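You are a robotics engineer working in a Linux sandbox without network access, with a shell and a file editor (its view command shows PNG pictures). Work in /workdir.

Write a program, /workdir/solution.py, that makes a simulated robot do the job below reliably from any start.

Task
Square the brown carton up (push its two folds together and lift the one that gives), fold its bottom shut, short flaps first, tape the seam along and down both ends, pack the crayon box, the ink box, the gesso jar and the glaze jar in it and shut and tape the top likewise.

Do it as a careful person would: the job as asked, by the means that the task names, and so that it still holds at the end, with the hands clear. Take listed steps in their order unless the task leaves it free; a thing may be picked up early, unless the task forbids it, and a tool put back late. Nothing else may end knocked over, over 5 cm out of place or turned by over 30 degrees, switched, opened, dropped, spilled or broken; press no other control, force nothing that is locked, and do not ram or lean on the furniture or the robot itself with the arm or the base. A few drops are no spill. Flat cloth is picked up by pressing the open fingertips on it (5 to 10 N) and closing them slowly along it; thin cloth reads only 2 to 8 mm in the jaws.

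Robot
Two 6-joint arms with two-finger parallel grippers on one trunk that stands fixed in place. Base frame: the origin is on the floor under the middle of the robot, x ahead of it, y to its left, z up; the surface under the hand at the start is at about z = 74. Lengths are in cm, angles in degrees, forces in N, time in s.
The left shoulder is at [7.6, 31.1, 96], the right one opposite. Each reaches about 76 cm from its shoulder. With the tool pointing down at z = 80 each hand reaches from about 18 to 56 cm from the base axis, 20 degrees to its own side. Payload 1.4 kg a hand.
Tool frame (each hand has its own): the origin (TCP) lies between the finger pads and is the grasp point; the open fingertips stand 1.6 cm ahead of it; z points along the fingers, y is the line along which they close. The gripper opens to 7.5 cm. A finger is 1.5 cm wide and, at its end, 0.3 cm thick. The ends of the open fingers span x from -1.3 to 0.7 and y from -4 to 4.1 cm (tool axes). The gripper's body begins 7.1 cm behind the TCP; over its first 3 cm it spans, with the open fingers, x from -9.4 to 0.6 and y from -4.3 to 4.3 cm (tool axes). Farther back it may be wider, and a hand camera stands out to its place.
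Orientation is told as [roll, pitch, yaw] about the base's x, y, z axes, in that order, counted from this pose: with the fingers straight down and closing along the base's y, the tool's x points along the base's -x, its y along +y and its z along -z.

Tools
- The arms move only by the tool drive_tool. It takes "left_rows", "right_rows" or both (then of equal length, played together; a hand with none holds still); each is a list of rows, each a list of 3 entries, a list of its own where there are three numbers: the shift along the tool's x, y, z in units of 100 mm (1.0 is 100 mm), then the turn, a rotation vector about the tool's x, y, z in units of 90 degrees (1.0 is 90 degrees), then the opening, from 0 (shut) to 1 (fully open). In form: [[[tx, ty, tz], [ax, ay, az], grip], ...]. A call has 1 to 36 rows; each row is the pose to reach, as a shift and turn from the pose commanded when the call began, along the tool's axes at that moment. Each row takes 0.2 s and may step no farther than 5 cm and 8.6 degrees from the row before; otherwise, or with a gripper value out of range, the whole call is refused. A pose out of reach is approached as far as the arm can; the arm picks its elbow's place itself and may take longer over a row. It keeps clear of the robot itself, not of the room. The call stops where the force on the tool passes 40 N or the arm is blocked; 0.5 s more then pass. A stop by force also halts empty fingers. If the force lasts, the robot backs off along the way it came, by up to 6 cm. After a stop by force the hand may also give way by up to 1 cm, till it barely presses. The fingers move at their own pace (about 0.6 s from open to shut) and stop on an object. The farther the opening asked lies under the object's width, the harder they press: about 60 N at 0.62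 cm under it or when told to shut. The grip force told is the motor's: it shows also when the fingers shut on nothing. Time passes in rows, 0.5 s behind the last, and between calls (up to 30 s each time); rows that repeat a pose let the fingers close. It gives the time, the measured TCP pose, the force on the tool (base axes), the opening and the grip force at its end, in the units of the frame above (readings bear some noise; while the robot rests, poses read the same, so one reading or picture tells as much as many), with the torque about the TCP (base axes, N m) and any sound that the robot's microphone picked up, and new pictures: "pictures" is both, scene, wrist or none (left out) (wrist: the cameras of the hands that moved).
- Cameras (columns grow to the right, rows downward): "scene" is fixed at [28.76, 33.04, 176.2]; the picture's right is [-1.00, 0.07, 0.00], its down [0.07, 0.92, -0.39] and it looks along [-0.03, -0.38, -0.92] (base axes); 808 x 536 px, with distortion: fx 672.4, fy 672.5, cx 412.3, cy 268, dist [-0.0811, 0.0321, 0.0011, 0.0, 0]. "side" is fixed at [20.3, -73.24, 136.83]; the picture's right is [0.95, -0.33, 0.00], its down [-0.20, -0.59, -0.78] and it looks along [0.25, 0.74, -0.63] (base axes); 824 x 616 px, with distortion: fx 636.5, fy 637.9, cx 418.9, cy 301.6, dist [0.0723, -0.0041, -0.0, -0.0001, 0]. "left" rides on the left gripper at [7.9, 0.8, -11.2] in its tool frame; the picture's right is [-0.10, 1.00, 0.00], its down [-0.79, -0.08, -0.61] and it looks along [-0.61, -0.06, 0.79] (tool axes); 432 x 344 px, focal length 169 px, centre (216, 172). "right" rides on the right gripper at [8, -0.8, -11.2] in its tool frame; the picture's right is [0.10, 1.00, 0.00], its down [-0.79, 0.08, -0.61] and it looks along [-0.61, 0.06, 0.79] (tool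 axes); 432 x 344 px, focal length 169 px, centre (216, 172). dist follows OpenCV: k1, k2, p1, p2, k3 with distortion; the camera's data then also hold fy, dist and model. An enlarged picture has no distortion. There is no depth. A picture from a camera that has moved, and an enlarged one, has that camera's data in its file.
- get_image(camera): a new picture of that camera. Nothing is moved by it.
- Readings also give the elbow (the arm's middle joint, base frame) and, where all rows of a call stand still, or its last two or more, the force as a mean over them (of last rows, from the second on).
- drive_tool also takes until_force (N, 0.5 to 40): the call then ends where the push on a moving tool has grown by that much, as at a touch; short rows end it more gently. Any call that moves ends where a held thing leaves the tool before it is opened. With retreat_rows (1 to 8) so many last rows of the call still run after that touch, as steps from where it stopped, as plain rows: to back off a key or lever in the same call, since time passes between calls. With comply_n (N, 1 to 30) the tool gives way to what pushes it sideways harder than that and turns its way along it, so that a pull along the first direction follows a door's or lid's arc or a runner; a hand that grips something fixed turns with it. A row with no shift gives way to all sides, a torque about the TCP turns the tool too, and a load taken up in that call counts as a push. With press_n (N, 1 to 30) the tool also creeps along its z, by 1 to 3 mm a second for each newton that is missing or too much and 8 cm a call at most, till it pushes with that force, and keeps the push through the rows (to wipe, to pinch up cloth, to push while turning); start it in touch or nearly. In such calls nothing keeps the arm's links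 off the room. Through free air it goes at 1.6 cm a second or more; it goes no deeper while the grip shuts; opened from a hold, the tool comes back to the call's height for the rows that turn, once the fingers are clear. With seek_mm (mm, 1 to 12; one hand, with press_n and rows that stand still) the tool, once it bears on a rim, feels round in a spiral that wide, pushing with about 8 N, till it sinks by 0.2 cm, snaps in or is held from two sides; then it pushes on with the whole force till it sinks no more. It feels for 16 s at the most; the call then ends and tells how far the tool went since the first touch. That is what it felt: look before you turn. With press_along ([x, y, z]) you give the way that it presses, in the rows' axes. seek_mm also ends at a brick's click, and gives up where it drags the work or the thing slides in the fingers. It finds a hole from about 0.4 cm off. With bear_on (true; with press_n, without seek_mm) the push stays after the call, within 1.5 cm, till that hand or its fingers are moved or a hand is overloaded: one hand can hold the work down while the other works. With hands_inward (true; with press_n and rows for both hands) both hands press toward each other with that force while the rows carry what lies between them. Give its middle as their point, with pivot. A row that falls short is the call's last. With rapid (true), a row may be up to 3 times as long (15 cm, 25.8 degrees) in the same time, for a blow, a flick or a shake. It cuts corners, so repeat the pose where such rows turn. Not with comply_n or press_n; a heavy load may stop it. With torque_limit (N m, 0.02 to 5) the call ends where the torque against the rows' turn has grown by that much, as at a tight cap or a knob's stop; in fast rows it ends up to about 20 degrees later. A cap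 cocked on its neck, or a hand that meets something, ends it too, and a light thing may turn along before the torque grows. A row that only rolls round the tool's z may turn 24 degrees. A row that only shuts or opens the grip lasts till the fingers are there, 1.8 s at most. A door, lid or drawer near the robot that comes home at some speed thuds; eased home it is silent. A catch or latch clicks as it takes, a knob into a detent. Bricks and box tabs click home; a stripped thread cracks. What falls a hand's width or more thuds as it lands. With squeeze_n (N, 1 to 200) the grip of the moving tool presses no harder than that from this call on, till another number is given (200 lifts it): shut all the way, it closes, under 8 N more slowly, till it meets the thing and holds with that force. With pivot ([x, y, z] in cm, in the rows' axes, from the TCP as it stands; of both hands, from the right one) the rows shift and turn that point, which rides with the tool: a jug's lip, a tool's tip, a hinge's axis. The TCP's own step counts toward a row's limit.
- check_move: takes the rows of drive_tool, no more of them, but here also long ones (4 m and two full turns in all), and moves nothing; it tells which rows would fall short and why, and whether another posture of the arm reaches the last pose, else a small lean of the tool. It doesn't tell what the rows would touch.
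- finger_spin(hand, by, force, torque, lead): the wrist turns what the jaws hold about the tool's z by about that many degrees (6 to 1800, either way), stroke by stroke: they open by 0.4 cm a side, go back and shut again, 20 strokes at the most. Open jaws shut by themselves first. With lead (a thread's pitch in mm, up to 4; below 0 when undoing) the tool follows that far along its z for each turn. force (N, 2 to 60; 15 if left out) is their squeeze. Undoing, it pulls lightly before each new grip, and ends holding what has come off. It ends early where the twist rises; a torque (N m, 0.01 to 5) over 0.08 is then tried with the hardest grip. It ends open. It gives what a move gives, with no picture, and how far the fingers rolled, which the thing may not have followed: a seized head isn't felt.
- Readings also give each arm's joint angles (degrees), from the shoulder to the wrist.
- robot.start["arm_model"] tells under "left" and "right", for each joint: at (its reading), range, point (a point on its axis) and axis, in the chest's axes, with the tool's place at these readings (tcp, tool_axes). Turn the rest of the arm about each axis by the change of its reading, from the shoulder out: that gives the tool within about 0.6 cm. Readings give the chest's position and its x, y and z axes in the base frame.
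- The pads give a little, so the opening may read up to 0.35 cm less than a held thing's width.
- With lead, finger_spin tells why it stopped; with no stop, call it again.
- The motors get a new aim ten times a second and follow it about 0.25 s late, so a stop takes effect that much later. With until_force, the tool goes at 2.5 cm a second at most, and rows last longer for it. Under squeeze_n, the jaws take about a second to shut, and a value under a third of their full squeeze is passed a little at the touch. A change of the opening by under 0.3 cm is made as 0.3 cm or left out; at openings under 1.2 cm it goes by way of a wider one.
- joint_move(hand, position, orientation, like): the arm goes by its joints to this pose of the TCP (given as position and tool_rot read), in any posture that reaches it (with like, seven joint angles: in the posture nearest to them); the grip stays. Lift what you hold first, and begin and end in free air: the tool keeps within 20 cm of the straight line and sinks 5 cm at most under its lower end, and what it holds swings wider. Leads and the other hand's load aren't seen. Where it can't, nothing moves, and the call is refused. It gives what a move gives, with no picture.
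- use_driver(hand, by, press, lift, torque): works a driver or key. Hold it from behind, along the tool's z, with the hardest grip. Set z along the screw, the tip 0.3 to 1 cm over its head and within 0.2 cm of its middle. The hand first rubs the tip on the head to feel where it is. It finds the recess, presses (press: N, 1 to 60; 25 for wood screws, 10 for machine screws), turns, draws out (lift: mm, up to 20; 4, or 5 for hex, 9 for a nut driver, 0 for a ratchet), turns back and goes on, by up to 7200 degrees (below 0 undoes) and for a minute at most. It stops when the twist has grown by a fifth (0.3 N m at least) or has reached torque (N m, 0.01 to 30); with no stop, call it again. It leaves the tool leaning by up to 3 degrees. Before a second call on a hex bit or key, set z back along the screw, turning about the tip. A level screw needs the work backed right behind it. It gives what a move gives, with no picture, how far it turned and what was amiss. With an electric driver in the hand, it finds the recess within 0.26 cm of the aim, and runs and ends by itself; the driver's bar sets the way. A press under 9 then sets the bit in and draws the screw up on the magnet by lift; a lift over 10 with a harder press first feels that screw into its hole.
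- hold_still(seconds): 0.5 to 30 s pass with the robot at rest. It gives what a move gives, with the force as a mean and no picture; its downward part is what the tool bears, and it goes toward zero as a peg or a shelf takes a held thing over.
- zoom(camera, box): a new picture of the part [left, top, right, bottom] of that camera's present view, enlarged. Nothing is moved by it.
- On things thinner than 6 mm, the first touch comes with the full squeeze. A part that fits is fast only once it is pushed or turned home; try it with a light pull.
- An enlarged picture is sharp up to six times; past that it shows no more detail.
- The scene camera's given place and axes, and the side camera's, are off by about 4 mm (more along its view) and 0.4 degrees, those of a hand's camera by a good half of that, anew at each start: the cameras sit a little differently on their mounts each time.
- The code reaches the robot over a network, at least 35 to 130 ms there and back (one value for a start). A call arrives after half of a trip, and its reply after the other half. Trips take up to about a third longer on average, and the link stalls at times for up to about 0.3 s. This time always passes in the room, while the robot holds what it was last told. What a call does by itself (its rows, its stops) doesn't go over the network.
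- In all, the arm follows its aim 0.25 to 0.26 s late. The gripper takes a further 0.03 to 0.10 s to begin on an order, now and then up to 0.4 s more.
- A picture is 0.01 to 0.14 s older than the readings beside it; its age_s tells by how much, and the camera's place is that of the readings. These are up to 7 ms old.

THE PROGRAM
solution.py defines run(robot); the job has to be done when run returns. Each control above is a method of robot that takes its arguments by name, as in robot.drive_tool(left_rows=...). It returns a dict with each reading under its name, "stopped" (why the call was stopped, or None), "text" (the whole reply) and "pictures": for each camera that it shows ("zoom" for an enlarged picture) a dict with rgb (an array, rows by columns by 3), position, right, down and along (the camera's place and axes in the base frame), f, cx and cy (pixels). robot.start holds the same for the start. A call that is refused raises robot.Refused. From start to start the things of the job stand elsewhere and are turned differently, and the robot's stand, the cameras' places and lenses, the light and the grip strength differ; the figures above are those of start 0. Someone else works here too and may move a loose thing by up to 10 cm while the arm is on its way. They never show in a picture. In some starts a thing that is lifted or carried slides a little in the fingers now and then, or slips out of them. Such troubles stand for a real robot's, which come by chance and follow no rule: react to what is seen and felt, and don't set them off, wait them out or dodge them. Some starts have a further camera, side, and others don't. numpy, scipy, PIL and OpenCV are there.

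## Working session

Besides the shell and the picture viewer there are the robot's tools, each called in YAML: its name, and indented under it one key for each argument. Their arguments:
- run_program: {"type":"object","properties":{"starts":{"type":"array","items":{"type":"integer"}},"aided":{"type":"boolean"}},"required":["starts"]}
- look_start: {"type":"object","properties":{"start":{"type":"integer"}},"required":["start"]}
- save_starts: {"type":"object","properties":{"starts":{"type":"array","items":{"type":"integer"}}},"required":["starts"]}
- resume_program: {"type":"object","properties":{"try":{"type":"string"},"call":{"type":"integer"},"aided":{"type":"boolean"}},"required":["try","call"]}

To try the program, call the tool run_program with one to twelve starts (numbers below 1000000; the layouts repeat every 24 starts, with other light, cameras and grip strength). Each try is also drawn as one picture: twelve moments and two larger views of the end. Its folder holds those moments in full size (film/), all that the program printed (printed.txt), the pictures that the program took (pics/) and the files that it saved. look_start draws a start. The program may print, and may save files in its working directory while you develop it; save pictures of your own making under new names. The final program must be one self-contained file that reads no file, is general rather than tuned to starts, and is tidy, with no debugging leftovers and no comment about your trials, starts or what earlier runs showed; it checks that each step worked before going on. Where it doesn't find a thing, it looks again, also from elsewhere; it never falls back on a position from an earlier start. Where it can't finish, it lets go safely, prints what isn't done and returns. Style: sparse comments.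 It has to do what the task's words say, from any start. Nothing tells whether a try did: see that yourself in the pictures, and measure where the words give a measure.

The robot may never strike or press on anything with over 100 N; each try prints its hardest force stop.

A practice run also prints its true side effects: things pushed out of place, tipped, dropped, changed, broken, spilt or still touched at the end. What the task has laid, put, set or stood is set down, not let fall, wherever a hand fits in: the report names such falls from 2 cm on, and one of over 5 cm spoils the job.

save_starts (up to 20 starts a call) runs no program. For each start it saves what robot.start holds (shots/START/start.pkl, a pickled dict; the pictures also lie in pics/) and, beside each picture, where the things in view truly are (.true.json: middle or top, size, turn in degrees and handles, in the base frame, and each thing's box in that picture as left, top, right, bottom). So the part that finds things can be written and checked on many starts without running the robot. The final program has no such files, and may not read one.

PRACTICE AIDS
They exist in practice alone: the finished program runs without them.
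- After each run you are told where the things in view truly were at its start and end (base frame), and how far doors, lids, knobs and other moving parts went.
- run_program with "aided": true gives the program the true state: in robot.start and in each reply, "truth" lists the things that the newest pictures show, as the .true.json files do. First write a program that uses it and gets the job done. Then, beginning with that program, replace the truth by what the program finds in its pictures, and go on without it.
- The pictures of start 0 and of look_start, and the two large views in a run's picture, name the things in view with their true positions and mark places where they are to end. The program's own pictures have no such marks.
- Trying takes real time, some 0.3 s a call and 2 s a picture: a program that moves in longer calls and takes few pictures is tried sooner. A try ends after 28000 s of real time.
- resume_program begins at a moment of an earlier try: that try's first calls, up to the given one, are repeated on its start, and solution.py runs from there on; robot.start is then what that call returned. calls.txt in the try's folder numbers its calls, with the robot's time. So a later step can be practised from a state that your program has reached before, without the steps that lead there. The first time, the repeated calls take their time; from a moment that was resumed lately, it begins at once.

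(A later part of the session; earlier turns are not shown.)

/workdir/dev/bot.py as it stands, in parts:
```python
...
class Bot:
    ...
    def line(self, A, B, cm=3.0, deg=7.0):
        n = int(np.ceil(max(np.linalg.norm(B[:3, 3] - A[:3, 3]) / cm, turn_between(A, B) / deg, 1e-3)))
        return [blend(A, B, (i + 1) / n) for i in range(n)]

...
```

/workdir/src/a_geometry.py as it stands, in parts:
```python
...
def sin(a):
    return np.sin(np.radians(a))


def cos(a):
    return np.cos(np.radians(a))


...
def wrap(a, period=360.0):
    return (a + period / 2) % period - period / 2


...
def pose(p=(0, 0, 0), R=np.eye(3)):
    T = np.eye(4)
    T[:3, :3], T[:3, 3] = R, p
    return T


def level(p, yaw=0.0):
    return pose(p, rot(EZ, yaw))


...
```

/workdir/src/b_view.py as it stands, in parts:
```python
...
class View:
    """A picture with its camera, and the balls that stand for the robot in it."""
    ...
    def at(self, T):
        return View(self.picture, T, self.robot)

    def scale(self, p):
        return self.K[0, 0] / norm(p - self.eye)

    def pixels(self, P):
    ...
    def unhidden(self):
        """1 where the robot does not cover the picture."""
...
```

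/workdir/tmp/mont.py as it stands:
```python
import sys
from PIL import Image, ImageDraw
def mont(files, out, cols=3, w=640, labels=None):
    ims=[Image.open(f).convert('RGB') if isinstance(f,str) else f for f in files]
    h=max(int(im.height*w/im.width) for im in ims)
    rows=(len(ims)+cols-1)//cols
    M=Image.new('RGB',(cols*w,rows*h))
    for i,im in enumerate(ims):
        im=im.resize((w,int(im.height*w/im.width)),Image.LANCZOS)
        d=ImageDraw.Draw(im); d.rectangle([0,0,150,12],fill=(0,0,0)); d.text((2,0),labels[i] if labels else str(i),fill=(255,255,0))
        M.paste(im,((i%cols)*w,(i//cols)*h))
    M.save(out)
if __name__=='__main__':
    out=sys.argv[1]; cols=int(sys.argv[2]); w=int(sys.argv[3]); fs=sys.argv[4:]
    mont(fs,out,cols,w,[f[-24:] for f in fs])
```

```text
truly, parts that move: brown carton left bottom flap turns from 90 (shut) to 0 (open) degrees: 0 at the start, 0 to 0 on the way, 0 at the end; brown carton front bottom flap turns from 90 (shut) to 0 (open) degrees: 0 at the start, 0 to 0 on the way, 0 at the end; brown carton left wall turns from 90 (shut) to 0 (open) degrees: 2 at the start, 2 to 2 on the way, 2 at the end; brown carton back bottom flap turns from 90 (shut) to 0 (open) degrees: 0 at the start, 0 to 0 on the way, 0 at the end; brown carton right bottom flap turns from 90 (shut) to 0 (open) degrees: -0 at the start, -0 to -0 on the way, -0 at the end; brown carton back wall turns from 90 (shut) to 0 (open) degrees: 178 at the start, 178 to 178 on the way, 178 at the end; brown carton left top flap turns from 90 (shut) to 0 (open) degrees: 0 at the start, 0 to 0 on the way, 0 at the end; brown carton right wall turns from 90 (shut) to 0 (open) degrees: 2 at the start, 2 to 2 on the way, 2 at the end
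#50 79.80 5.20 [ 1.16 -0.17  0.31 -0.84  3.27 -0.39 -0.53 -0.24  0.26] [ 0.69 -0.06  0.29  1.21  2.51 -0.65  0.01  0.28 -0.18] [-0.07 -0.06  0.31]
#51 (np.float64(0.08890755603843313), np.float64(0.28732290501996904))
#52 (np.float64(0.062447061311130404), np.float64(0.29463956843989036)) time: 88.3|left_position: [22.07, 58.11, 100.31]|left_tool_rot: [0.1, -20.8, 39.8]|left_contact_force: [0.4, -0.8, -0.1]|left_torque: [0.0, -0.01, 0.0]|left_grip_width: 0.0|left_grasp_force: 44.9|left
#53 (np.float64(0.14873260822168888), np.float64(0.16077385785923262))

start 30: the program ran to its end; ended at 92 s after 53 calls; force stops 0; side effects: none; picture: runs/043_start30/film.png
truly, at the start (base frame, cm): brown carton middle [45.5, -7.0, 74.2], turned -95.0 degrees; crayon box middle [53.8, 15.8, 75.2], turned -109.0 degrees; brown carton inside top [41.0, -6.6, 82.3], turned -95.0 degrees; ink box middle [64.2, 21.2, 75.8], turned 71.0 degrees; gesso jar middle [40.4, 10.9, 76.0], turned 117.0 degrees; glaze jar middle [39.7, 23.2, 76.0], turned 3.0 degrees; brown carton left bottom flap middle [37.0, -3.3, 74.8], turned to 0.0 degrees (shut 90.0, open 0.0); brown carton front bottom flap middle [36.4, -6.2, 74.2], turned to 0.0 degrees (shut 90.0, open 0.0); brown carton back bottom flap middle [35.1, -22.2, 75.1], turned to 0.0 degrees (shut 90.0, open 0.0); brown carton left wall middle [45.7, -4.0, 74.8], turned to 2.0 degrees (shut 90.0, open 0.0); brown carton right bottom flap middle [35.2, -25.2, 74.5], turned to -0.0 degrees (shut 90.0, open 0.0); brown carton back wall middle [44.2, -22.9, 75.1], turned to 178.0 degrees (shut 90.0, open 0.0); brown carton right wall middle [43.9, -25.9, 74.5], turned to 2.0 degrees (shut 90.0, open 0.0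); brown carton left top flap middle [54.4, -4.7, 74.8], turned to 0.0 degrees (shut 90.0, open 0.0); brown carton front top flap middle [54.6, -7.7, 74.2], turned to 0.0 degrees (shut 90.0, open 0.0); brown carton back top flap middle [53.3, -23.7, 75.1], turned to 0.0 degrees (shut 90.0, open 0.0)
truly, at the end (base frame, cm): brown carton middle [45.5, -7.0, 74.2], turned -95.0 degrees; crayon box middle [53.8, 15.8, 75.2], turned -109.0 degrees; brown carton inside top [41.0, -6.6, 82.3], turned -95.0 degrees; ink box middle [64.2, 21.2, 75.8], turned 71.0 degrees; gesso jar middle [40.4, 10.9, 76.0], turned 117.0 degrees; glaze jar middle [39.7, 23.2, 76.0], turned 3.0 degrees; ledge peg middle [37.5, -74.0, 75.8], turned -90.0 degrees; easel top rail middle [50.0, -54.5, 74.7], turned 0.0 degrees; easel mast middle [50.4, -60.0, 74.6], turned -90.0 degrees; ledge peg middle [37.5, -78.5, 75.8], turned -90.0 degrees; easel upright middle [50.5, -65.0, 74.7], turned -90.0 degrees; easel upright middle [50.5, -70.0, 74.7], turned -90.0 degrees; brown carton right bottom flap middle [35.2, -25.2, 74.5], turned to -0.0 degrees (shut 90.0, open 0.0); brass rail nut middle [37.5, -84.0, 74.7], turned 180.0 degrees; red tape gun middle [52.2, -41.7, 76.9], turned -4.0 degrees; brown carton back bottom flap middle [35.1, -22.2, 75.1], turned to 0.0 degrees (shut 90.0, open 0.0)
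truly, parts that move: brown carton left bottom flap turns from 90 (shut) to 0 (open) degrees: 0 at the start, 0 to 0 on the way, 0 at the end; brown carton front bottom flap turns from 90 (shut) to 0 (open) degrees: 0 at the start, 0 to 0 on the way, 0 at the end; brown carton back bottom flap turns from 90 (shut) to 0 (open) degrees: 0 at the start, 0 to 0 on the way, 0 at the end; brown carton left wall turns from 90 (shut) to 0 (open) degrees: 2 at the start, 2 to 2 on the way, 2 at the end; brown carton right bottom flap turns from 90 (shut) to 0 (open) degrees: -0 at the start, -0 to -0 on the way, -0 at the end; brown carton back wall turns from 90 (shut) to 0 (open) degrees: 178 at the start, 178 to 178 on the way, 178 at the end; brown carton right wall turns from 90 (shut) to 0 (open) degrees: 2 at the start, 2 to 2 on the way, 2 at the end; brown carton left top flap turns from 90 (shut) to 0 (open) degrees: 0 at the start, 0 to 0 on the way, 0 at the end
#50 81.20 4.42 [-1.02  0.38  0.36  0.57 -4.59  1.47 -0.15  0.18  0.24] [ 0.59  0.27 -0.17  4.    1.46  1.04  0.72 -0.71 -0.03] [0.18 0.11 0.51]
#51 (np.float64(0.4666045133965218), np.float64(0.1945581161528988))
#52 (np.float64(0.052222334177610706), np.float64(0.32500938977963073)) time: 88.8|left_position: [21.93, 58.11, 100.21]|left_tool_rot: [0.1, -20.7, 40.0]|left_contact_force: [0.8, 0.9, 0.3]|left_torque: [-0.02, 0.0, 0.01]|left_grip_width: 0.0|left_grasp_force: 43.1|left_
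#53 (np.float64(0.37885731824442564), np.float64(0.1699257627287612))

start 31: the program ran to its end; ended at 92 s after 53 calls; force stops 0; side effects: none; picture: runs/043_start31/film.png
truly, at the start (base frame, cm): brown carton middle [44.0, -13.5, 74.2], turned -90.0 degrees; crayon box middle [43.5, 7.5, 75.2], turned -87.0 degrees; brown carton inside top [39.5, -13.5, 82.3], turned -90.0 degrees; ink box middle [59.3, 7.1, 75.8], turned 42.0 degrees; gesso jar middle [34.0, 4.0, 76.0], turned -90.0 degrees; glaze jar middle [30.6, 11.7, 76.0], turned 129.0 degrees; brown carton left bottom flap middle [35.3, -10.5, 74.8], turned to 0.0 degrees (shut 90.0, open 0.0); brown carton front bottom flap middle [34.9, -13.5, 74.2], turned to 0.0 degrees (shut 90.0, open 0.0); brown carton left wall middle [44.0, -10.5, 74.8], turned to 2.0 degrees (shut 90.0, open 0.0); brown carton back bottom flap middle [34.9, -29.5, 75.1], turned to 0.0 degrees (shut 90.0, open 0.0); brown carton right bottom flap middle [35.3, -32.5, 74.5], turned to -0.0 degrees (shut 90.0, open 0.0); brown carton back wall middle [44.0, -29.5, 75.1], turned to 178.0 degrees (shut 90.0, open 0.0); brown carton left top flap middle [52.7, -10.5, 74.8], turned to 0.0 degrees (shut 90.0, open 0.0); brown carton right wall middle [44.0, -32.5, 74.5], turned to 2.0 degrees (shut 90.0, open 0.0); brown carton front top flap middle [53.1, -13.5, 74.2], turned to 0.0 degrees (shut 90.0, open 0.0); brown carton back top flap middle [53.1, -29.5, 75.1], turned to 0.0 degrees (shut 90.0, open 0.0)
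truly, at the end (base frame, cm): crayon box middle [43.5, 7.5, 75.2], turned -87.0 degrees; brown carton inside top [39.5, -13.5, 82.3], turned -90.0 degrees; ink box middle [59.3, 7.1, 75.8], turned 42.0 degrees; gesso jar middle [34.0, 4.0, 76.0], turned -90.0 degrees; glaze jar middle [30.6, 11.7, 76.0], turned 129.0 degrees; easel top rail middle [45.0, -64.5, 74.7], turned 0.0 degrees; red tape gun middle [46.4, -51.0, 76.9], turned 0.0 degrees; brown carton right bottom flap middle [35.3, -32.5, 74.5], turned to -0.0 degrees (shut 90.0, open 0.0); easel mast middle [45.4, -70.0, 74.6], turned -90.0 degrees; brown carton back bottom flap middle [34.9, -29.5, 75.1], turned to 0.0 degrees (shut 90.0, open 0.0); easel upright middle [45.5, -75.0, 74.7], turned -90.0 degrees; ledge peg middle [32.5, -84.0, 75.8], turned -90.0 degrees; brown carton right wall middle [44.0, -32.5, 74.5], turned to 2.0 degrees (shut 90.0, open 0.0); easel upright middle [45.5, -80.0, 74.7], turned -90.0 degrees; brown carton back wall middle [44.0, -29.5, 75.1], turned to 178.0 degrees (shut 90.0, open 0.0); ledge peg middle [32.5, -88.5, 75.8], turned -90.0 degrees
truly, parts that move: brown carton left bottom flap turns from 90 (shut) to 0 (open) degrees: 0 at the start, 0 to 0 on the way, 0 at the end; brown carton front bottom flap turns from 90 (shut) to 0 (open) degrees: 0 at the start, 0 to 0 on the way, 0 at the end; brown carton left wall turns from 90 (shut) to 0 (open) degrees: 2 at the start, 2 to 2 on the way, 2 at the end; brown carton back bottom flap turns from 90 (shut) to 0 (open) degrees: 0 at the start, 0 to 0 on the way, 0 at the end; brown carton right bottom flap turns from 90 (shut) to 0 (open) degrees: -0 at the start, -0 to -0 on the way, -0 at the end; brown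 carton back wall turns from 90 (shut) to 0 (open) degrees: 178 at the start, 178 to 178 on the way, 178 at the end; brown carton left top flap turns from 90 (shut) to 0 (open) degrees: 0 at the start, 0 to 0 on the way, 0 at the end; brown carton right wall turns from 90 (shut) to 0 (open) degrees: 2 at the start, 2 to 2 on the way, 2 at the end
#50 81.20 4.55 [ 0.31  0.49 -0.13  3.25  0.61  1.16  0.58  0.32  0.1 ] [-0.87  0.86 -0.48  2.95 -2.22 -0.86 -0.03  0.1  -0.02] [ 0.14 -0.11  0.22]
#51 (np.float64(0.02664810686359554), np.float64(0.2508754074529375))
#52 (np.float64(0.10717471059403291), np.float64(0.3247973686435129)) time: 89.0|left_position: [22.14, 57.99, 100.22]|left_tool_rot: [0.1, -20.5, 40.0]|left_contact_force: [0.3, -0.2, -0.1]|left_torque: [0.01, -0.02, 0.0]|left_grip_width: 0.0|left_grasp_force: 41.6|lef
#53 (np.float64(0.03531878754173193), np.float64(0.1544110180667913))

start 32: the program ran to its end; ended at 95 s after 53 calls; force stops 0; side effects: none; picture: runs/043_start32/film.png
truly, at the start (base frame, cm): crayon box middle [53.5, 2.5, 75.2], turned -87.0 degrees; brown carton inside top [49.5, -18.5, 82.3], turned -90.0 degrees; ink box middle [65.6, 0.9, 75.8], turned -54.0 degrees; gesso jar middle [45.6, -1.1, 76.0], turned -52.0 degrees; glaze jar middle [45.2, 9.5, 76.0], turned -74.0 degrees; brown carton front bottom flap middle [44.9, -18.5, 74.2], turned to 0.0 degrees (shut 90.0, open 0.0); brown carton left bottom flap middle [45.3, -15.5, 74.8], turned to 0.0 degrees (shut 90.0, open 0.0); brown carton back bottom flap middle [44.9, -34.5, 75.1], turned to 0.0 degrees (shut 90.0, open 0.0); brown carton right bottom flap middle [45.2, -37.5, 74.5], turned to -0.0 degrees (shut 90.0, open 0.0); brown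 carton left wall middle [54.0, -15.5, 74.8], turned to 2.0 degrees (shut 90.0, open 0.0); brown carton back wall middle [54.0, -34.5, 75.1], turned to 178.0 degrees (shut 90.0, open 0.0); brown carton right wall middle [54.0, -37.5, 74.5], turned to 2.0 degrees (shut 90.0, open 0.0); brown carton left top flap middle [62.7, -15.5, 74.8], turned to 0.0 degrees (shut 90.0, open 0.0); brown carton front top flap middle [63.1, -18.5, 74.2], turned to 0.0 degrees (shut 90.0, open 0.0); brown carton back top flap middle [63.1, -34.5, 75.1], turned to 0.0 degrees (shut 90.0, open 0.0); brown carton right top flap middle [62.7, -37.5, 74.5], turned to -0.0 degrees (shut 90.0, open 0.0)
truly, at the end (base frame, cm): crayon box middle [53.5, 2.5, 75.2], turned -87.0 degrees; brown carton inside top [49.5, -18.5, 82.3], turned -90.0 degrees; ink box middle [65.6, 0.9, 75.8], turned -54.0 degrees; gesso jar middle [45.6, -1.1, 76.0], turned -52.0 degrees; glaze jar middle [45.2, 9.5, 76.0], turned -74.0 degrees; brown carton right bottom flap middle [45.2, -37.5, 74.5], turned to -0.0 degrees (shut 90.0, open 0.0); brown carton back bottom flap middle [44.9, -34.5, 75.1], turned to 0.0 degrees (shut 90.0, open 0.0); red tape gun middle [56.3, -56.0, 76.9], turned 0.0 degrees; easel top rail middle [55.0, -69.5, 74.7], turned 0.0 degrees; brown carton right wall middle [54.0, -37.5, 74.5], turned to 2.0 degrees (shut 90.0, open 0.0)
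truly, parts that move: brown carton front bottom flap turns from 90 (shut) to 0 (open) degrees: 0 at the start, 0 to 0 on the way, 0 at the end; brown carton left bottom flap turns from 90 (shut) to 0 (open) degrees: 0 at the start, 0 to 0 on the way, 0 at the end; brown carton back bottom flap turns from 90 (shut) to 0 (open) degrees: 0 at the start, 0 to 0 on the way, 0 at the end; brown carton right bottom flap turns from 90 (shut) to 0 (open) degrees: -0 at the start, -0 to -0 on the way, -0 at the end; brown carton left wall turns from 90 (shut) to 0 (open) degrees: 2 at the start, 2 to 2 on the way, 2 at the end; brown carton back wall turns from 90 (shut) to 0 (open) degrees: 178 at the start, 178 to 178 on the way, 178 at the end; brown carton right wall turns from 90 (shut) to 0 (open) degrees: 2 at the start, 2 to 2 on the way, 2 at the end; brown carton left top flap turns from 90 (shut) to 0 (open) degrees: 0 at the start, 0 to 0 on the way, 0 at the end
#50 82.50 6.07 [-0.28  0.43  0.06  0.4  -1.45 -1.42  0.08  0.17  0.02] [-0.34  0.39  0.66 -0.87 -1.04 -0.17 -0.32 -0.08 -0.04] [ 0.04  0.04 -0.07]
#51 (np.float64(0.21019545991859112), np.float64(0.22839913506040932))
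#52 (np.float64(0.07484306064699357), np.float64(0.2992073476454906)) time: 91.8|left_position: [22.1, 58.1, 100.14]|left_tool_rot: [0.1, -20.3, 40.1]|left_contact_force: [0.3, -0.3, 0.0]|left_torque: [0.02, -0.02, -0.02]|left_grip_width: 0.0|left_grasp_force: 43.6|left
#53 (np.float64(0.3822362682071998), np.float64(0.5389483127204178))

start 33: the program ran to its end; ended at 90 s after 53 calls; force stops 0; side effects: none; picture: runs/043_start33/film.png
truly, at the start (base frame, cm): brown carton middle [51.0, -7.7, 74.2], turned -92.0 degrees; crayon box middle [49.2, 14.3, 75.2], turned -65.0 degrees; brown carton inside top [46.5, -7.6, 82.3], turned -92.0 degrees; ink box middle [63.3, 19.8, 75.8], turned 153.0 degrees; gesso jar middle [36.2, 10.1, 76.0], turned -54.0 degrees; glaze jar middle [36.6, 21.4, 76.0], turned -77.0 degrees; brown carton front bottom flap middle [41.9, -7.4, 74.2], turned to 0.0 degrees (shut 90.0, open 0.0); brown carton left bottom flap middle [42.3, -4.4, 74.8], turned to 0.0 degrees (shut 90.0, open 0.0); brown carton back bottom flap middle [41.3, -23.4, 75.1], turned to 0.0 degrees (shut 90.0, open 0.0); brown carton left wall middle [51.1, -4.7, 74.8], turned to 2.0 degrees (shut 90.0, open 0.0); brown carton back wall middle [50.5, -23.7, 75.1], turned to 178.0 degrees (shut 90.0, open 0.0); brown carton left top flap middle [59.8, -5.0, 74.8], turned to 0.0 degrees (shut 90.0, open 0.0); brown carton front top flap middle [60.1, -8.0, 74.2], turned to 0.0 degrees (shut 90.0, open 0.0); brown carton back top flap middle [59.6, -24.0, 75.1], turned to 0.0 degrees (shut 90.0, open 0.0); red tape gun middle [51.8, -42.1, 76.9], turned 2.0 degrees; leaflet middle [74.1, -11.5, 87.3], turned -90.0 degrees
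truly, at the end (base frame, cm): brown carton middle [51.0, -7.7, 74.2], turned -92.0 degrees; crayon box middle [49.2, 14.3, 75.2], turned -65.0 degrees; brown carton inside top [46.5, -7.6, 82.3], turned -92.0 degrees; ink box middle [63.3, 19.8, 75.8], turned 153.0 degrees; gesso jar middle [36.2, 10.1, 76.0], turned -54.0 degrees; glaze jar middle [36.6, 21.4, 76.0], turned -77.0 degrees; ledge peg middle [37.5, -74.0, 75.8], turned -90.0 degrees; ledge peg middle [37.5, -78.5, 75.8], turned -90.0 degrees; easel top rail middle [50.0, -54.5, 74.7], turned 0.0 degrees; easel mast middle [50.4, -60.0, 74.6], turned -90.0 degrees; easel upright middle [50.5, -65.0, 74.7], turned -90.0 degrees; easel upright middle [50.5, -70.0, 74.7], turned -90.0 degrees; brass rail nut middle [37.5, -84.0, 74.7], turned 180.0 degrees; red tape gun middle [51.8, -42.1, 76.9], turned 2.0 degrees; brown carton right bottom flap middle [41.6, -26.4, 74.5], turned to -0.0 degrees (shut 90.0, open 0.0)
truly, parts that move: brown carton front bottom flap turns from 90 (shut) to 0 (open) degrees: 0 at the start, 0 to 0 on the way, 0 at the end; brown carton left bottom flap turns from 90 (shut) to 0 (open) degrees: 0 at the start, 0 to 0 on the way, 0 at the end; brown carton back bottom flap turns from 90 (shut) to 0 (open) degrees: 0 at the start, 0 to 0 on the way, 0 at the end; brown carton left wall turns from 90 (shut) to 0 (open) degrees: 2 at the start, 2 to 2 on the way, 2 at the end; brown carton back wall turns from 90 (shut) to 0 (open) degrees: 178 at the start, 178 to 178 on the way, 178 at the end; brown carton left top flap turns from 90 (shut) to 0 (open) degrees: 0 at the start, 0 to 0 on the way, 0 at the end; brown carton front top flap turns from 90 (shut) to 0 (open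) degrees: 0 at the start, 0 to 0 on the way, 0 at the end; brown carton back top flap turns from 90 (shut) to 0 (open) degrees: 0 at the start, 0 to 0 on the way, 0 at the end
#50 78.60 5.48 [-0.79  0.43 -0.42 -1.24 -1.43 -0.26 -0.45  0.04  0.06] [ 0.3  -0.11 -0.15 -3.54  0.62 -0.68 -1.05  0.13 -0.16] [-0.2  -0.33  0.13]
#51 (np.float64(0.294187304968289), np.float64(0.2510778104864354))
#52 (np.float64(0.10652351464526869), np.float64(0.2737505958616112)) time: 87.2|left_position: [22.27, 57.92, 100.17]|left_tool_rot: [0.1, -20.5, 40.0]|left_contact_force: [0.0, 0.2, -0.1]|left_torque: [0.02, -0.01, 0.05]|left_grip_width: 0.0|left_grasp_force: 45.3|lef
#53 (np.float64(0.167292546803643), np.float64(0.2510693530562268))

start 34: the program ran to its end; ended at 92 s after 53 calls; force stops 0; side effects: none; picture: runs/043_start34/film.png
truly, at the start (base frame, cm): brown carton middle [49.0, -3.5, 74.2], turned -90.0 degrees; crayon box middle [47.9, 21.8, 75.2], turned -105.0 degrees; brown carton inside top [44.5, -3.5, 82.3], turned -90.0 degrees; ink box middle [63.2, 22.0, 75.8], turned 147.0 degrees; gesso jar middle [60.6, 11.3, 76.0], turned 91.0 degrees; glaze jar middle [39.5, 24.4, 76.0], turned -179.0 degrees; brown carton front bottom flap middle [39.9, -3.5, 74.2], turned to 0.0 degrees (shut 90.0, open 0.0); brown carton back bottom flap middle [39.9, -19.5, 75.1], turned to 0.0 degrees (shut 90.0, open 0.0); brown carton left bottom flap middle [40.3, -0.5, 74.8], turned to 0.0 degrees (shut 90.0, open 0.0); brown carton right bottom flap middle [40.2, -22.5, 74.5], turned to -0.0 degrees (shut 90.0, open 0.0); brown carton back wall middle [49.0, -19.5, 75.1], turned to 178.0 degrees (shut 90.0, open 0.0); brown carton left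 wall middle [49.0, -0.5, 74.8], turned to 2.0 degrees (shut 90.0, open 0.0); brown carton right wall middle [49.0, -22.5, 74.5], turned to 2.0 degrees (shut 90.0, open 0.0); brown carton left top flap middle [57.7, -0.5, 74.8], turned to 0.0 degrees (shut 90.0, open 0.0); brown carton front top flap middle [58.1, -3.5, 74.2], turned to 0.0 degrees (shut 90.0, open 0.0); brown carton back top flap middle [58.1, -19.5, 75.1], turned to 0.0 degrees (shut 90.0, open 0.0)
truly, at the end (base frame, cm): brown carton middle [49.0, -3.5, 74.2], turned -90.0 degrees; crayon box middle [47.9, 21.8, 75.2], turned -105.0 degrees; brown carton inside top [44.5, -3.5, 82.3], turned -90.0 degrees; ink box middle [63.2, 22.0, 75.8], turned 147.0 degrees; gesso jar middle [60.6, 11.3, 76.0], turned 91.0 degrees; glaze jar middle [39.5, 24.4, 76.0], turned -179.0 degrees; ledge peg middle [37.5, -74.0, 75.8], turned -90.0 degrees; ledge peg middle [37.5, -78.5, 75.8], turned -90.0 degrees; easel top rail middle [50.0, -54.5, 74.7], turned 0.0 degrees; easel mast middle [50.4, -60.0, 74.6], turned -90.0 degrees; easel upright middle [50.5, -65.0, 74.7], turned -90.0 degrees; easel upright middle [50.5, -70.0, 74.7], turned -90.0 degrees; brass rail nut middle [37.5, -84.0, 74.7], turned 180.0 degrees; red tape gun middle [51.3, -41.0, 76.9], turned 0.0 degrees
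truly, parts that move: brown carton front bottom flap turns from 90 (shut) to 0 (open) degrees: 0 at the start, 0 to 0 on the way, 0 at the end; brown carton back bottom flap turns from 90 (shut) to 0 (open) degrees: 0 at the start, 0 to 0 on the way, 0 at the end; brown carton left bottom flap turns from 90 (shut) to 0 (open) degrees: 0 at the start, 0 to 0 on the way, 0 at the end; brown carton right bottom flap turns from 90 (shut) to 0 (open) degrees: -0 at the start, -0 to -0 on the way, -0 at the end; brown carton back wall turns from 90 (shut) to 0 (open) degrees: 178 at the start, 178 to 178 on the way, 178 at the end; brown carton left wall turns from 90 (shut) to 0 (open) degrees: 2 at the start, 2 to 2 on the way, 2 at the end; brown carton right wall turns from 90 (shut) to 0 (open) degrees: 2 at the start, 2 to 2 on the way, 2 at the end; brown carton left top flap turns from 90 (shut) to 0 (open) degrees: 0 at the start, 0 to 0 on the way, 0 at the end
#50 80.90 4.95 [ 0.35 -0.11 -0.   -7.14 -0.37 -0.4  -2.16  0.12  0.18] [-0.23  0.4   0.57 -1.89 -0.37  3.16 -0.02 -0.47  0.21] [-0.07  0.61  0.84]
#51 (np.float64(0.16847690130916104), np.float64(0.36799863064026195))
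#52 (np.float64(0.0328260287685487), np.float64(0.2960610303123729)) time: 88.9|left_position: [22.04, 58.1, 100.16]|left_tool_rot: [0.2, -20.4, 40.1]|left_contact_force: [-0.4, 0.2, 0.9]|left_torque: [0.01, -0.01, 0.0]|left_grip_width: 0.0|left_grasp_force: 41.5|left_
#53 (np.float64(0.11660214856779132), np.float64(0.2905320605796932))

start 35: the program ran to its end; ended at 88 s after 53 calls; force stops 0; side effects: none; picture: runs/043_start35/film.png
truly, at the start (base frame, cm): brown carton middle [42.0, -15.6, 74.2], turned -70.0 degrees; crayon box middle [49.1, 6.5, 75.2], turned -94.0 degrees; brown carton inside top [37.8, -17.1, 82.3], turned -70.0 degrees; ink box middle [59.7, 10.7, 75.8], turned -24.0 degrees; gesso jar middle [39.1, 5.7, 76.0], turned -86.0 degrees; glaze jar middle [39.4, 14.0, 76.0], turned -21.0 degrees; brown carton left bottom flap middle [32.7, -15.8, 74.8], turned to 0.0 degrees (shut 90.0, open 0.0); brown carton front bottom flap middle [33.4, -18.7, 74.2], turned to 0.0 degrees (shut 90.0, open 0.0); brown carton left wall middle [40.9, -12.8, 74.8], turned to 2.0 degrees (shut 90.0, open 0.0); brown carton left top flap middle [49.1, -9.8, 74.8], turned to 0.0 degrees (shut 90.0, open 0.0); brown carton front top flap middle [50.5, -12.5, 74.2], turned to 0.0 degrees (shut 90.0, open 0.0); brown carton back bottom flap middle [38.8, -33.8, 75.1], turned to 0.0 degrees (shut 90.0, open 0.0); brown carton back wall middle [47.4, -30.6, 75.1], turned to 178.0 degrees (shut 90.0, open 0.0); brown carton back top flap middle [56.0, -27.5, 75.1], turned to 0.0 degrees (shut 90.0, open 0.0)
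truly, at the end (base frame, cm): brown carton middle [42.0, -15.6, 74.2], turned -70.0 degrees; crayon box middle [49.1, 6.5, 75.2], turned -94.0 degrees; brown carton inside top [37.8, -17.1, 82.3], turned -70.0 degrees; ink box middle [59.7, 10.7, 75.8], turned -24.0 degrees; gesso jar middle [39.1, 5.7, 76.0], turned -86.0 degrees; glaze jar middle [39.4, 14.0, 76.0], turned -21.0 degrees; brown carton right bottom flap middle [40.2, -36.5, 74.5], turned to -0.0 degrees (shut 90.0, open 0.0); brown carton back bottom flap middle [38.8, -33.8, 75.1], turned to 0.0 degrees (shut 90.0, open 0.0); easel top rail middle [50.0, -64.5, 74.7], turned 0.0 degrees; easel mast middle [50.4, -70.0, 74.6], turned -90.0 degrees; ledge peg middle [37.5, -84.0, 75.8], turned -90.0 degrees; easel upright middle [50.5, -75.0, 74.7], turned -90.0 degrees; brown carton back wall middle [47.4, -30.6, 75.1], turned to 178.0 degrees (shut 90.0, open 0.0); ledge peg middle [37.5, -88.5, 75.8], turned -90.0 degrees
truly, parts that move: brown carton left bottom flap turns from 90 (shut) to 0 (open) degrees: 0 at the start, 0 to 0 on the way, 0 at the end; brown carton front bottom flap turns from 90 (shut) to 0 (open) degrees: 0 at the start, 0 to 0 on the way, 0 at the end; brown carton left wall turns from 90 (shut) to 0 (open) degrees: 2 at the start, 2 to 2 on the way, 2 at the end; brown carton left top flap turns from 90 (shut) to 0 (open) degrees: 0 at the start, 0 to 0 on the way, 0 at the end; brown carton front top flap turns from 90 (shut) to 0 (open) degrees: 0 at the start, 0 to 0 on the way, 0 at the end; brown carton back bottom flap turns from 90 (shut) to 0 (open) degrees: 0 at the start, 0 to 0 on the way, 0 at the end; brown carton back wall turns from 90 (shut) to 0 (open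) degrees: 178 at the start, 178 to 178 on the way, 178 at the end; brown carton back top flap turns from 90 (shut) to 0 (open) degrees: 0 at the start, 0 to 0 on the way, 0 at the end
#50 76.40 6.14 [ 0.35  0.27 -0.02 -2.89  2.12  0.77 -0.96 -0.05  0.23] [ 0.45  0.41  0.18  1.35  1.83 -6.94  1.04  0.69 -0.25] [-0.13 -0.1   0.03]
#51 (np.float64(0.257366259542027), np.float64(0.2668555660184989))
#52 (np.float64(0.06366077923628573), np.float64(0.4157353505587426)) time: 85.3|left_position: [22.02, 57.91, 100.3]|left_tool_rot: [0.3, -20.4, 39.8]|left_contact_force: [0.1, -0.6, -0.2]|left_torque: [0.0, 0.01, -0.02]|left_grip_width: 0.0|left_grasp_force: 40.9|left
#53 (np.float64(0.12944405382299345), np.float64(0.19718361517720379))
```

```bash
cd /workdir && cat > dev/lib.py <<'EOF'
import glob,os,sys,pickle,time,json
for f in sorted(glob.glob('/workdir/src/*.py')): exec(compile(open(f).read(),f,'exec'))
from PIL import Image, ImageDraw
sys.path.insert(0,'/workdir/tmp')
from mont import mont
np.set_printoptions(suppress=True, precision=2, linewidth=200)
def load(run):
    run=glob.glob(f'/workdir/runs/{run}*')[0] if not run.startswith('/') else run
    L=pickle.load(open(run+'/log.pkl','rb')); V=[]
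    for d in L['views']:
        v=View(dict(d['pic'],rgb=cv2.imdecode(np.frombuffer(d['png'],np.uint8),1)),d['T'],d['robot']); v.tag,v.call,v.truth=d['tag'],d['call'],d['truth']; v.extra=d.get('extra'); V.append(v)
    return L,V
def plan_rgb(v,T,x0,x1,y0,y1,step):
    X,Y=np.meshgrid(np.arange(x0,x1,step),np.arange(y1,y0,-step))
    uv=v.pixels(at(T,np.dstack([X,Y,0*X]))).astype(np.float32)
    return cv2.remap(v.rgb,uv[...,0],uv[...,1],cv2.INTER_CUBIC)
def gridded(img,x0,y1,step,every=2):
    im=Image.fromarray(img); d=ImageDraw.Draw(im,'RGBA')
    for x in range(int(np.ceil(x0/every))*every,int(x0+img.shape[1]*step),every):
        c=(x-x0)/step; d.line([c,0,c,im.height],fill=(255,255,0,70)); d.text((c+2,2),f'{x}',fill=(0,0,255))
    for y in range(int(y1//every)*every,int(y1-img.shape[0]*step),-every):
        r=(y1-y)/step; d.line([0,r,im.width,r],fill=(255,255,0,70)); d.text((2,r),f'{y}',fill=(0,0,255))
    return im
EOF
python3 - <<'EOF'
exec(open('/workdir/dev/lib.py').read())
ims=[]
for r in ('043_start24','043_start26','043_start33','043_start34'):
    L,V=load(r); g=V[-1].truth['red tape gun']; print(g)
    G=level(g['handles'][0],g['yaw'])
    best=sorted(V,key=lambda v:-(v.scale(at(G,[12,0,0]))*((abs(v.pixels(at(G,[[-6,0,0],[25,-3,0],[12,8,0]]))-v.size/2)<v.size/2).all())))[:2]
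    for v in best: print(v.eye); ims.append(gridded(plan_rgb(v,G@pose([0,0,2.4]),-9,29,-9,11,0.04),-9,11,0.04))
mont(ims,'/workdir/tmp/m.png',2,950)
EOF
```

```text
{'name': 'red tape gun', 'centre': [47.3, -46.8, 76.9], 'size': [30.7, 12.5, 5.8], 'yaw': -4.0, 'tilt': 0, 'foot_top_z': [74.0, 79.8], 'handles': [[37.9, -47.8, 76.9]], 'call': 50}
[ 14.85  -2.28 172.28]
[ 26.44 -35.22  93.24]
{'name': 'red tape gun', 'centre': [56.5, -47.1, 76.9], 'size': [30.7, 12.5, 5.8], 'yaw': 3.0, 'tilt': 0, 'foot_top_z': [74.0, 79.8], 'handles': [[47.2, -49.4, 76.9]], 'call': 47}
[ 27.05  19.22 169.47]
[ 27.05  19.22 169.47]
{'name': 'red tape gun', 'centre': [51.8, -42.1, 76.9], 'size': [30.7, 12.5, 5.8], 'yaw': 2.0, 'tilt': 0, 'foot_top_z': [74.0, 79.8], 'handles': [[42.5, -44.1, 76.9]], 'call': 50}
[  9.3   32.45 177.26]
[ 27.05 -35.35  93.19]
{'name': 'red tape gun', 'centre': [51.3, -41.0, 76.9], 'size': [30.7, 12.5, 5.8], 'yaw': 0.0, 'tilt': 0, 'foot_top_z': [74.0, 79.8], 'handles': [[42.0, -42.7, 76.9]], 'call': 50}
[ 60.46   5.38 173.58]
[ 60.46   5.38 173.58]
```

View /workdir/tmp/m.png

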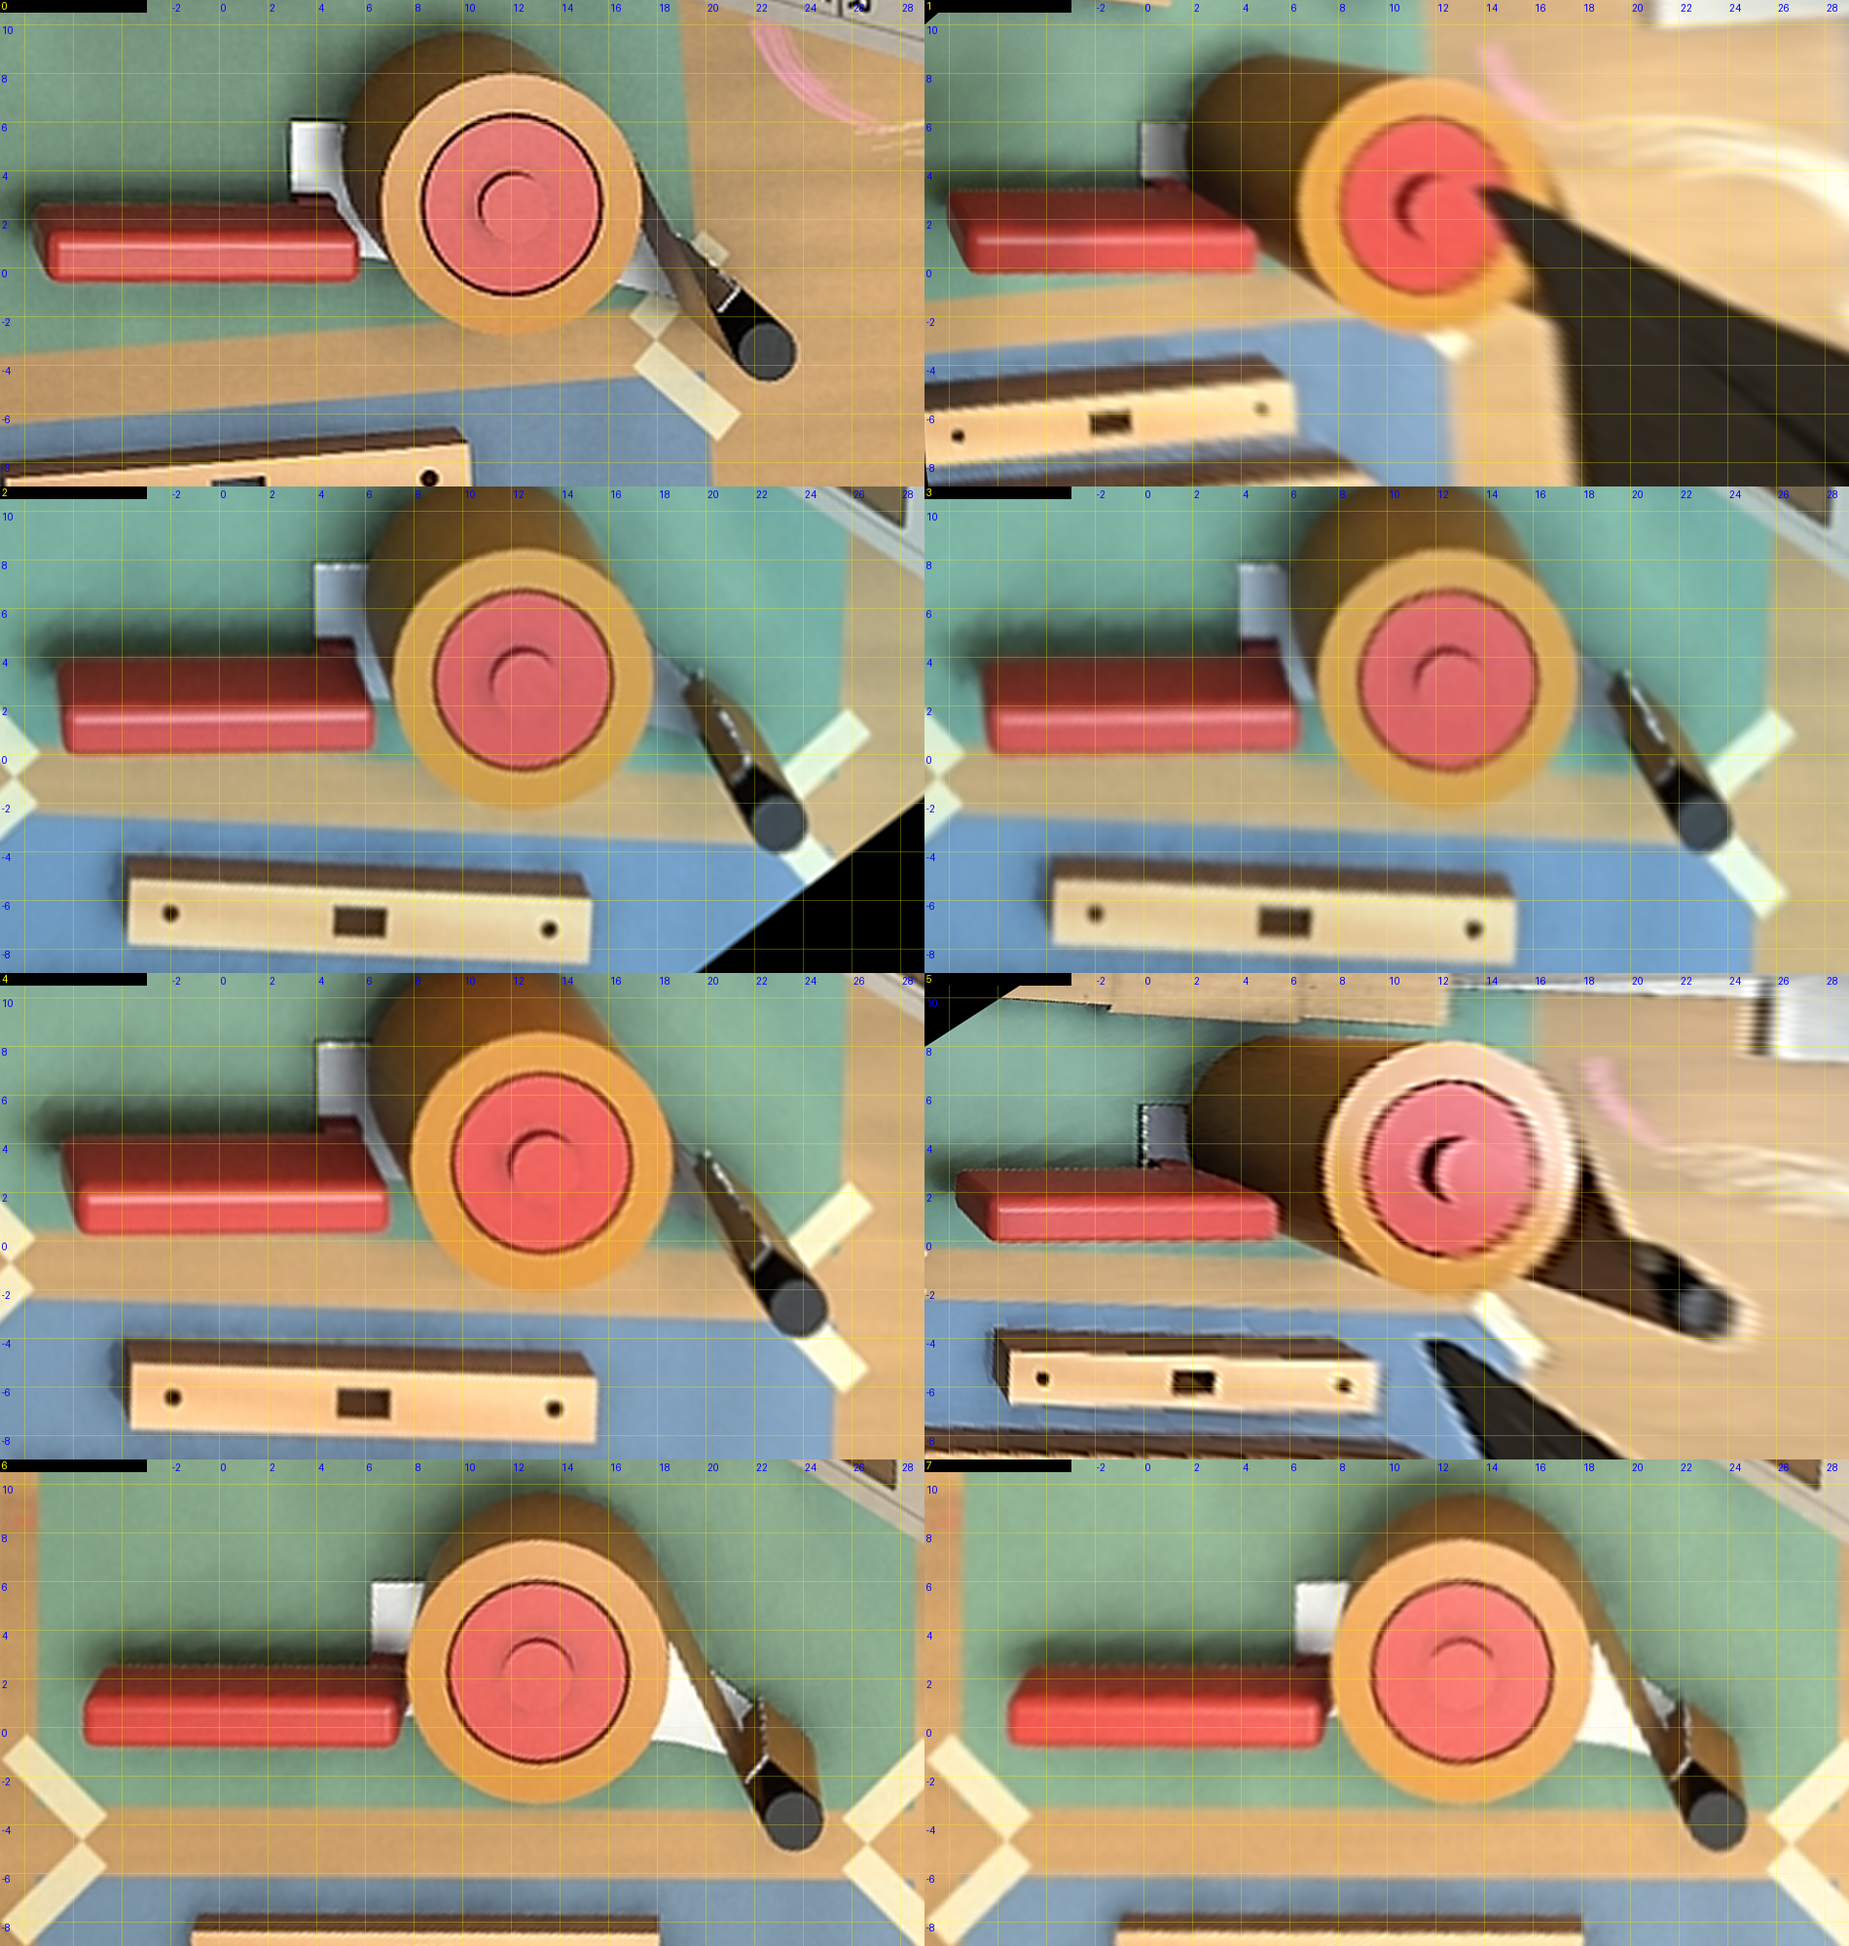

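```bash
cd /workdir && cat > tmp/v1.py <<'EOF'
exec(open('/workdir/dev/lib.py').read())
import collections
S=collections.defaultdict(list)
for k in range(24,36):
    L,V=load(f'043_start{k}'); T=V[-1].truth
    pts={}
    ring=lambda c,r,z:np.array([[c[0]+r*cos(a),c[1]+r*sin(a),z] for a in range(0,360,20)])
    for n,z in (('gesso jar',78),('glaze jar',78),('crayon box',76.4),('ink box',77.6)): pts[n]=ring(T[n]['centre'],1.3,z)
    pts['card']=ring(T['left wall']['centre'],4,75)
    if 'red tape gun' in T:
        G=level(T['red tape gun']['handles'][0],T['red tape gun']['yaw']); pts['hub']=ring(at(G,[12.6,2.6,0]),2.4,79.4); pts['roll']=ring(at(G,[12.6,2.6,0]),4.6,79.4); pts['mat']=ring(at(G,[-1,6,0]),1,74)
    for i,v in enumerate(V):
        hsv=cv2.cvtColor(v.rgb,cv2.COLOR_RGB2HSV).astype(float)
        for n,P in pts.items():
            u=np.round(v.pixels(P)).astype(int)
            if ((u<0)|(u>=v.size)).any() or v.unhidden()[u[:,1],u[:,0]].min()<1: continue
            c=np.median(v.rgb[u[:,1],u[:,0]],0); h=cv2.cvtColor(c.astype(np.uint8)[None,None],cv2.COLOR_RGB2HSV)[0,0].astype(float); h[0]=wrap(h[0]*2-90)+90
            S[n,'scene' if i>=22 else 'wrist'].append(h)
for k,v in sorted(S.items()): print(k,len(v),*np.percentile(v,[2,10,50,90,98],axis=0).T.astype(int))
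EOF
python3 tmp/v1.py; python3 - <<'EOF'
exec(open('/workdir/dev/lib.py').read())
L,V=load('043_start32'); mont([Image.fromarray(v.rgb) for v in V],'/workdir/tmp/m.png',6,320)
EOF
```

```text
('card', 'scene') 24 [32 32 34 38 41] [ 78  80 101 108 113] [179 189 204 228 249]
('card', 'wrist') 136 [32 32 34 36 40] [ 73  86  99 108 112] [176 185 206 230 244]
('crayon box', 'scene') 24 [209 216 221 245 264] [ 33  43 115 146 165] [182 190 227 254 255]
('crayon box', 'wrist') 122 [ 75 200 220 240 256] [  1  23  84 125 142] [172 188 223 255 255]
('gesso jar', 'scene') 24 [-16   0  49 180 180] [ 0  0  5 12 12] [238 245 255 255 255]
('gesso jar', 'wrist') 125 [-25   0  44 180 212] [ 0  0  3 17 24] [214 223 251 255 255]
('glaze jar', 'scene') 23 [40 42 44 51 56] [128 131 159 197 201] [232 236 249 255 255]
('glaze jar', 'wrist') 92 [40 40 45 53 60] [ 86 118 168 202 213] [206 220 248 255 255]
('hub', 'scene') 20 [-5 -4  2  2  4] [ 68  80 138 155 157] [215 217 233 255 255]
('hub', 'wrist') 146 [-2  2  6 14 18] [ 89 123 161 176 182] [174 196 226 249 254]
('ink box', 'scene') 23 [-28 -19  -6   7  30] [ 26  40  94 136 150] [199 208 242 253 254]
('ink box', 'wrist') 110 [-30 -20  -6   6  11] [ 15  45  85 126 144] [176 193 230 250 255]
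('mat', 'scene') 24 [124 136 143 158 163] [49 51 56 67 77] [150 156 170 198 212]
('mat', 'wrist') 157 [ 38 100 146 154 161] [40 49 59 67 88] [142 152 178 201 211]
('roll', 'scene') 20 [30 30 33 40 50] [ 31  49 147 168 171] [206 208 223 254 255]
('roll', 'wrist') 134 [22 24 32 36 38] [ 97 115 151 170 175] [169 198 220 246 254]
```

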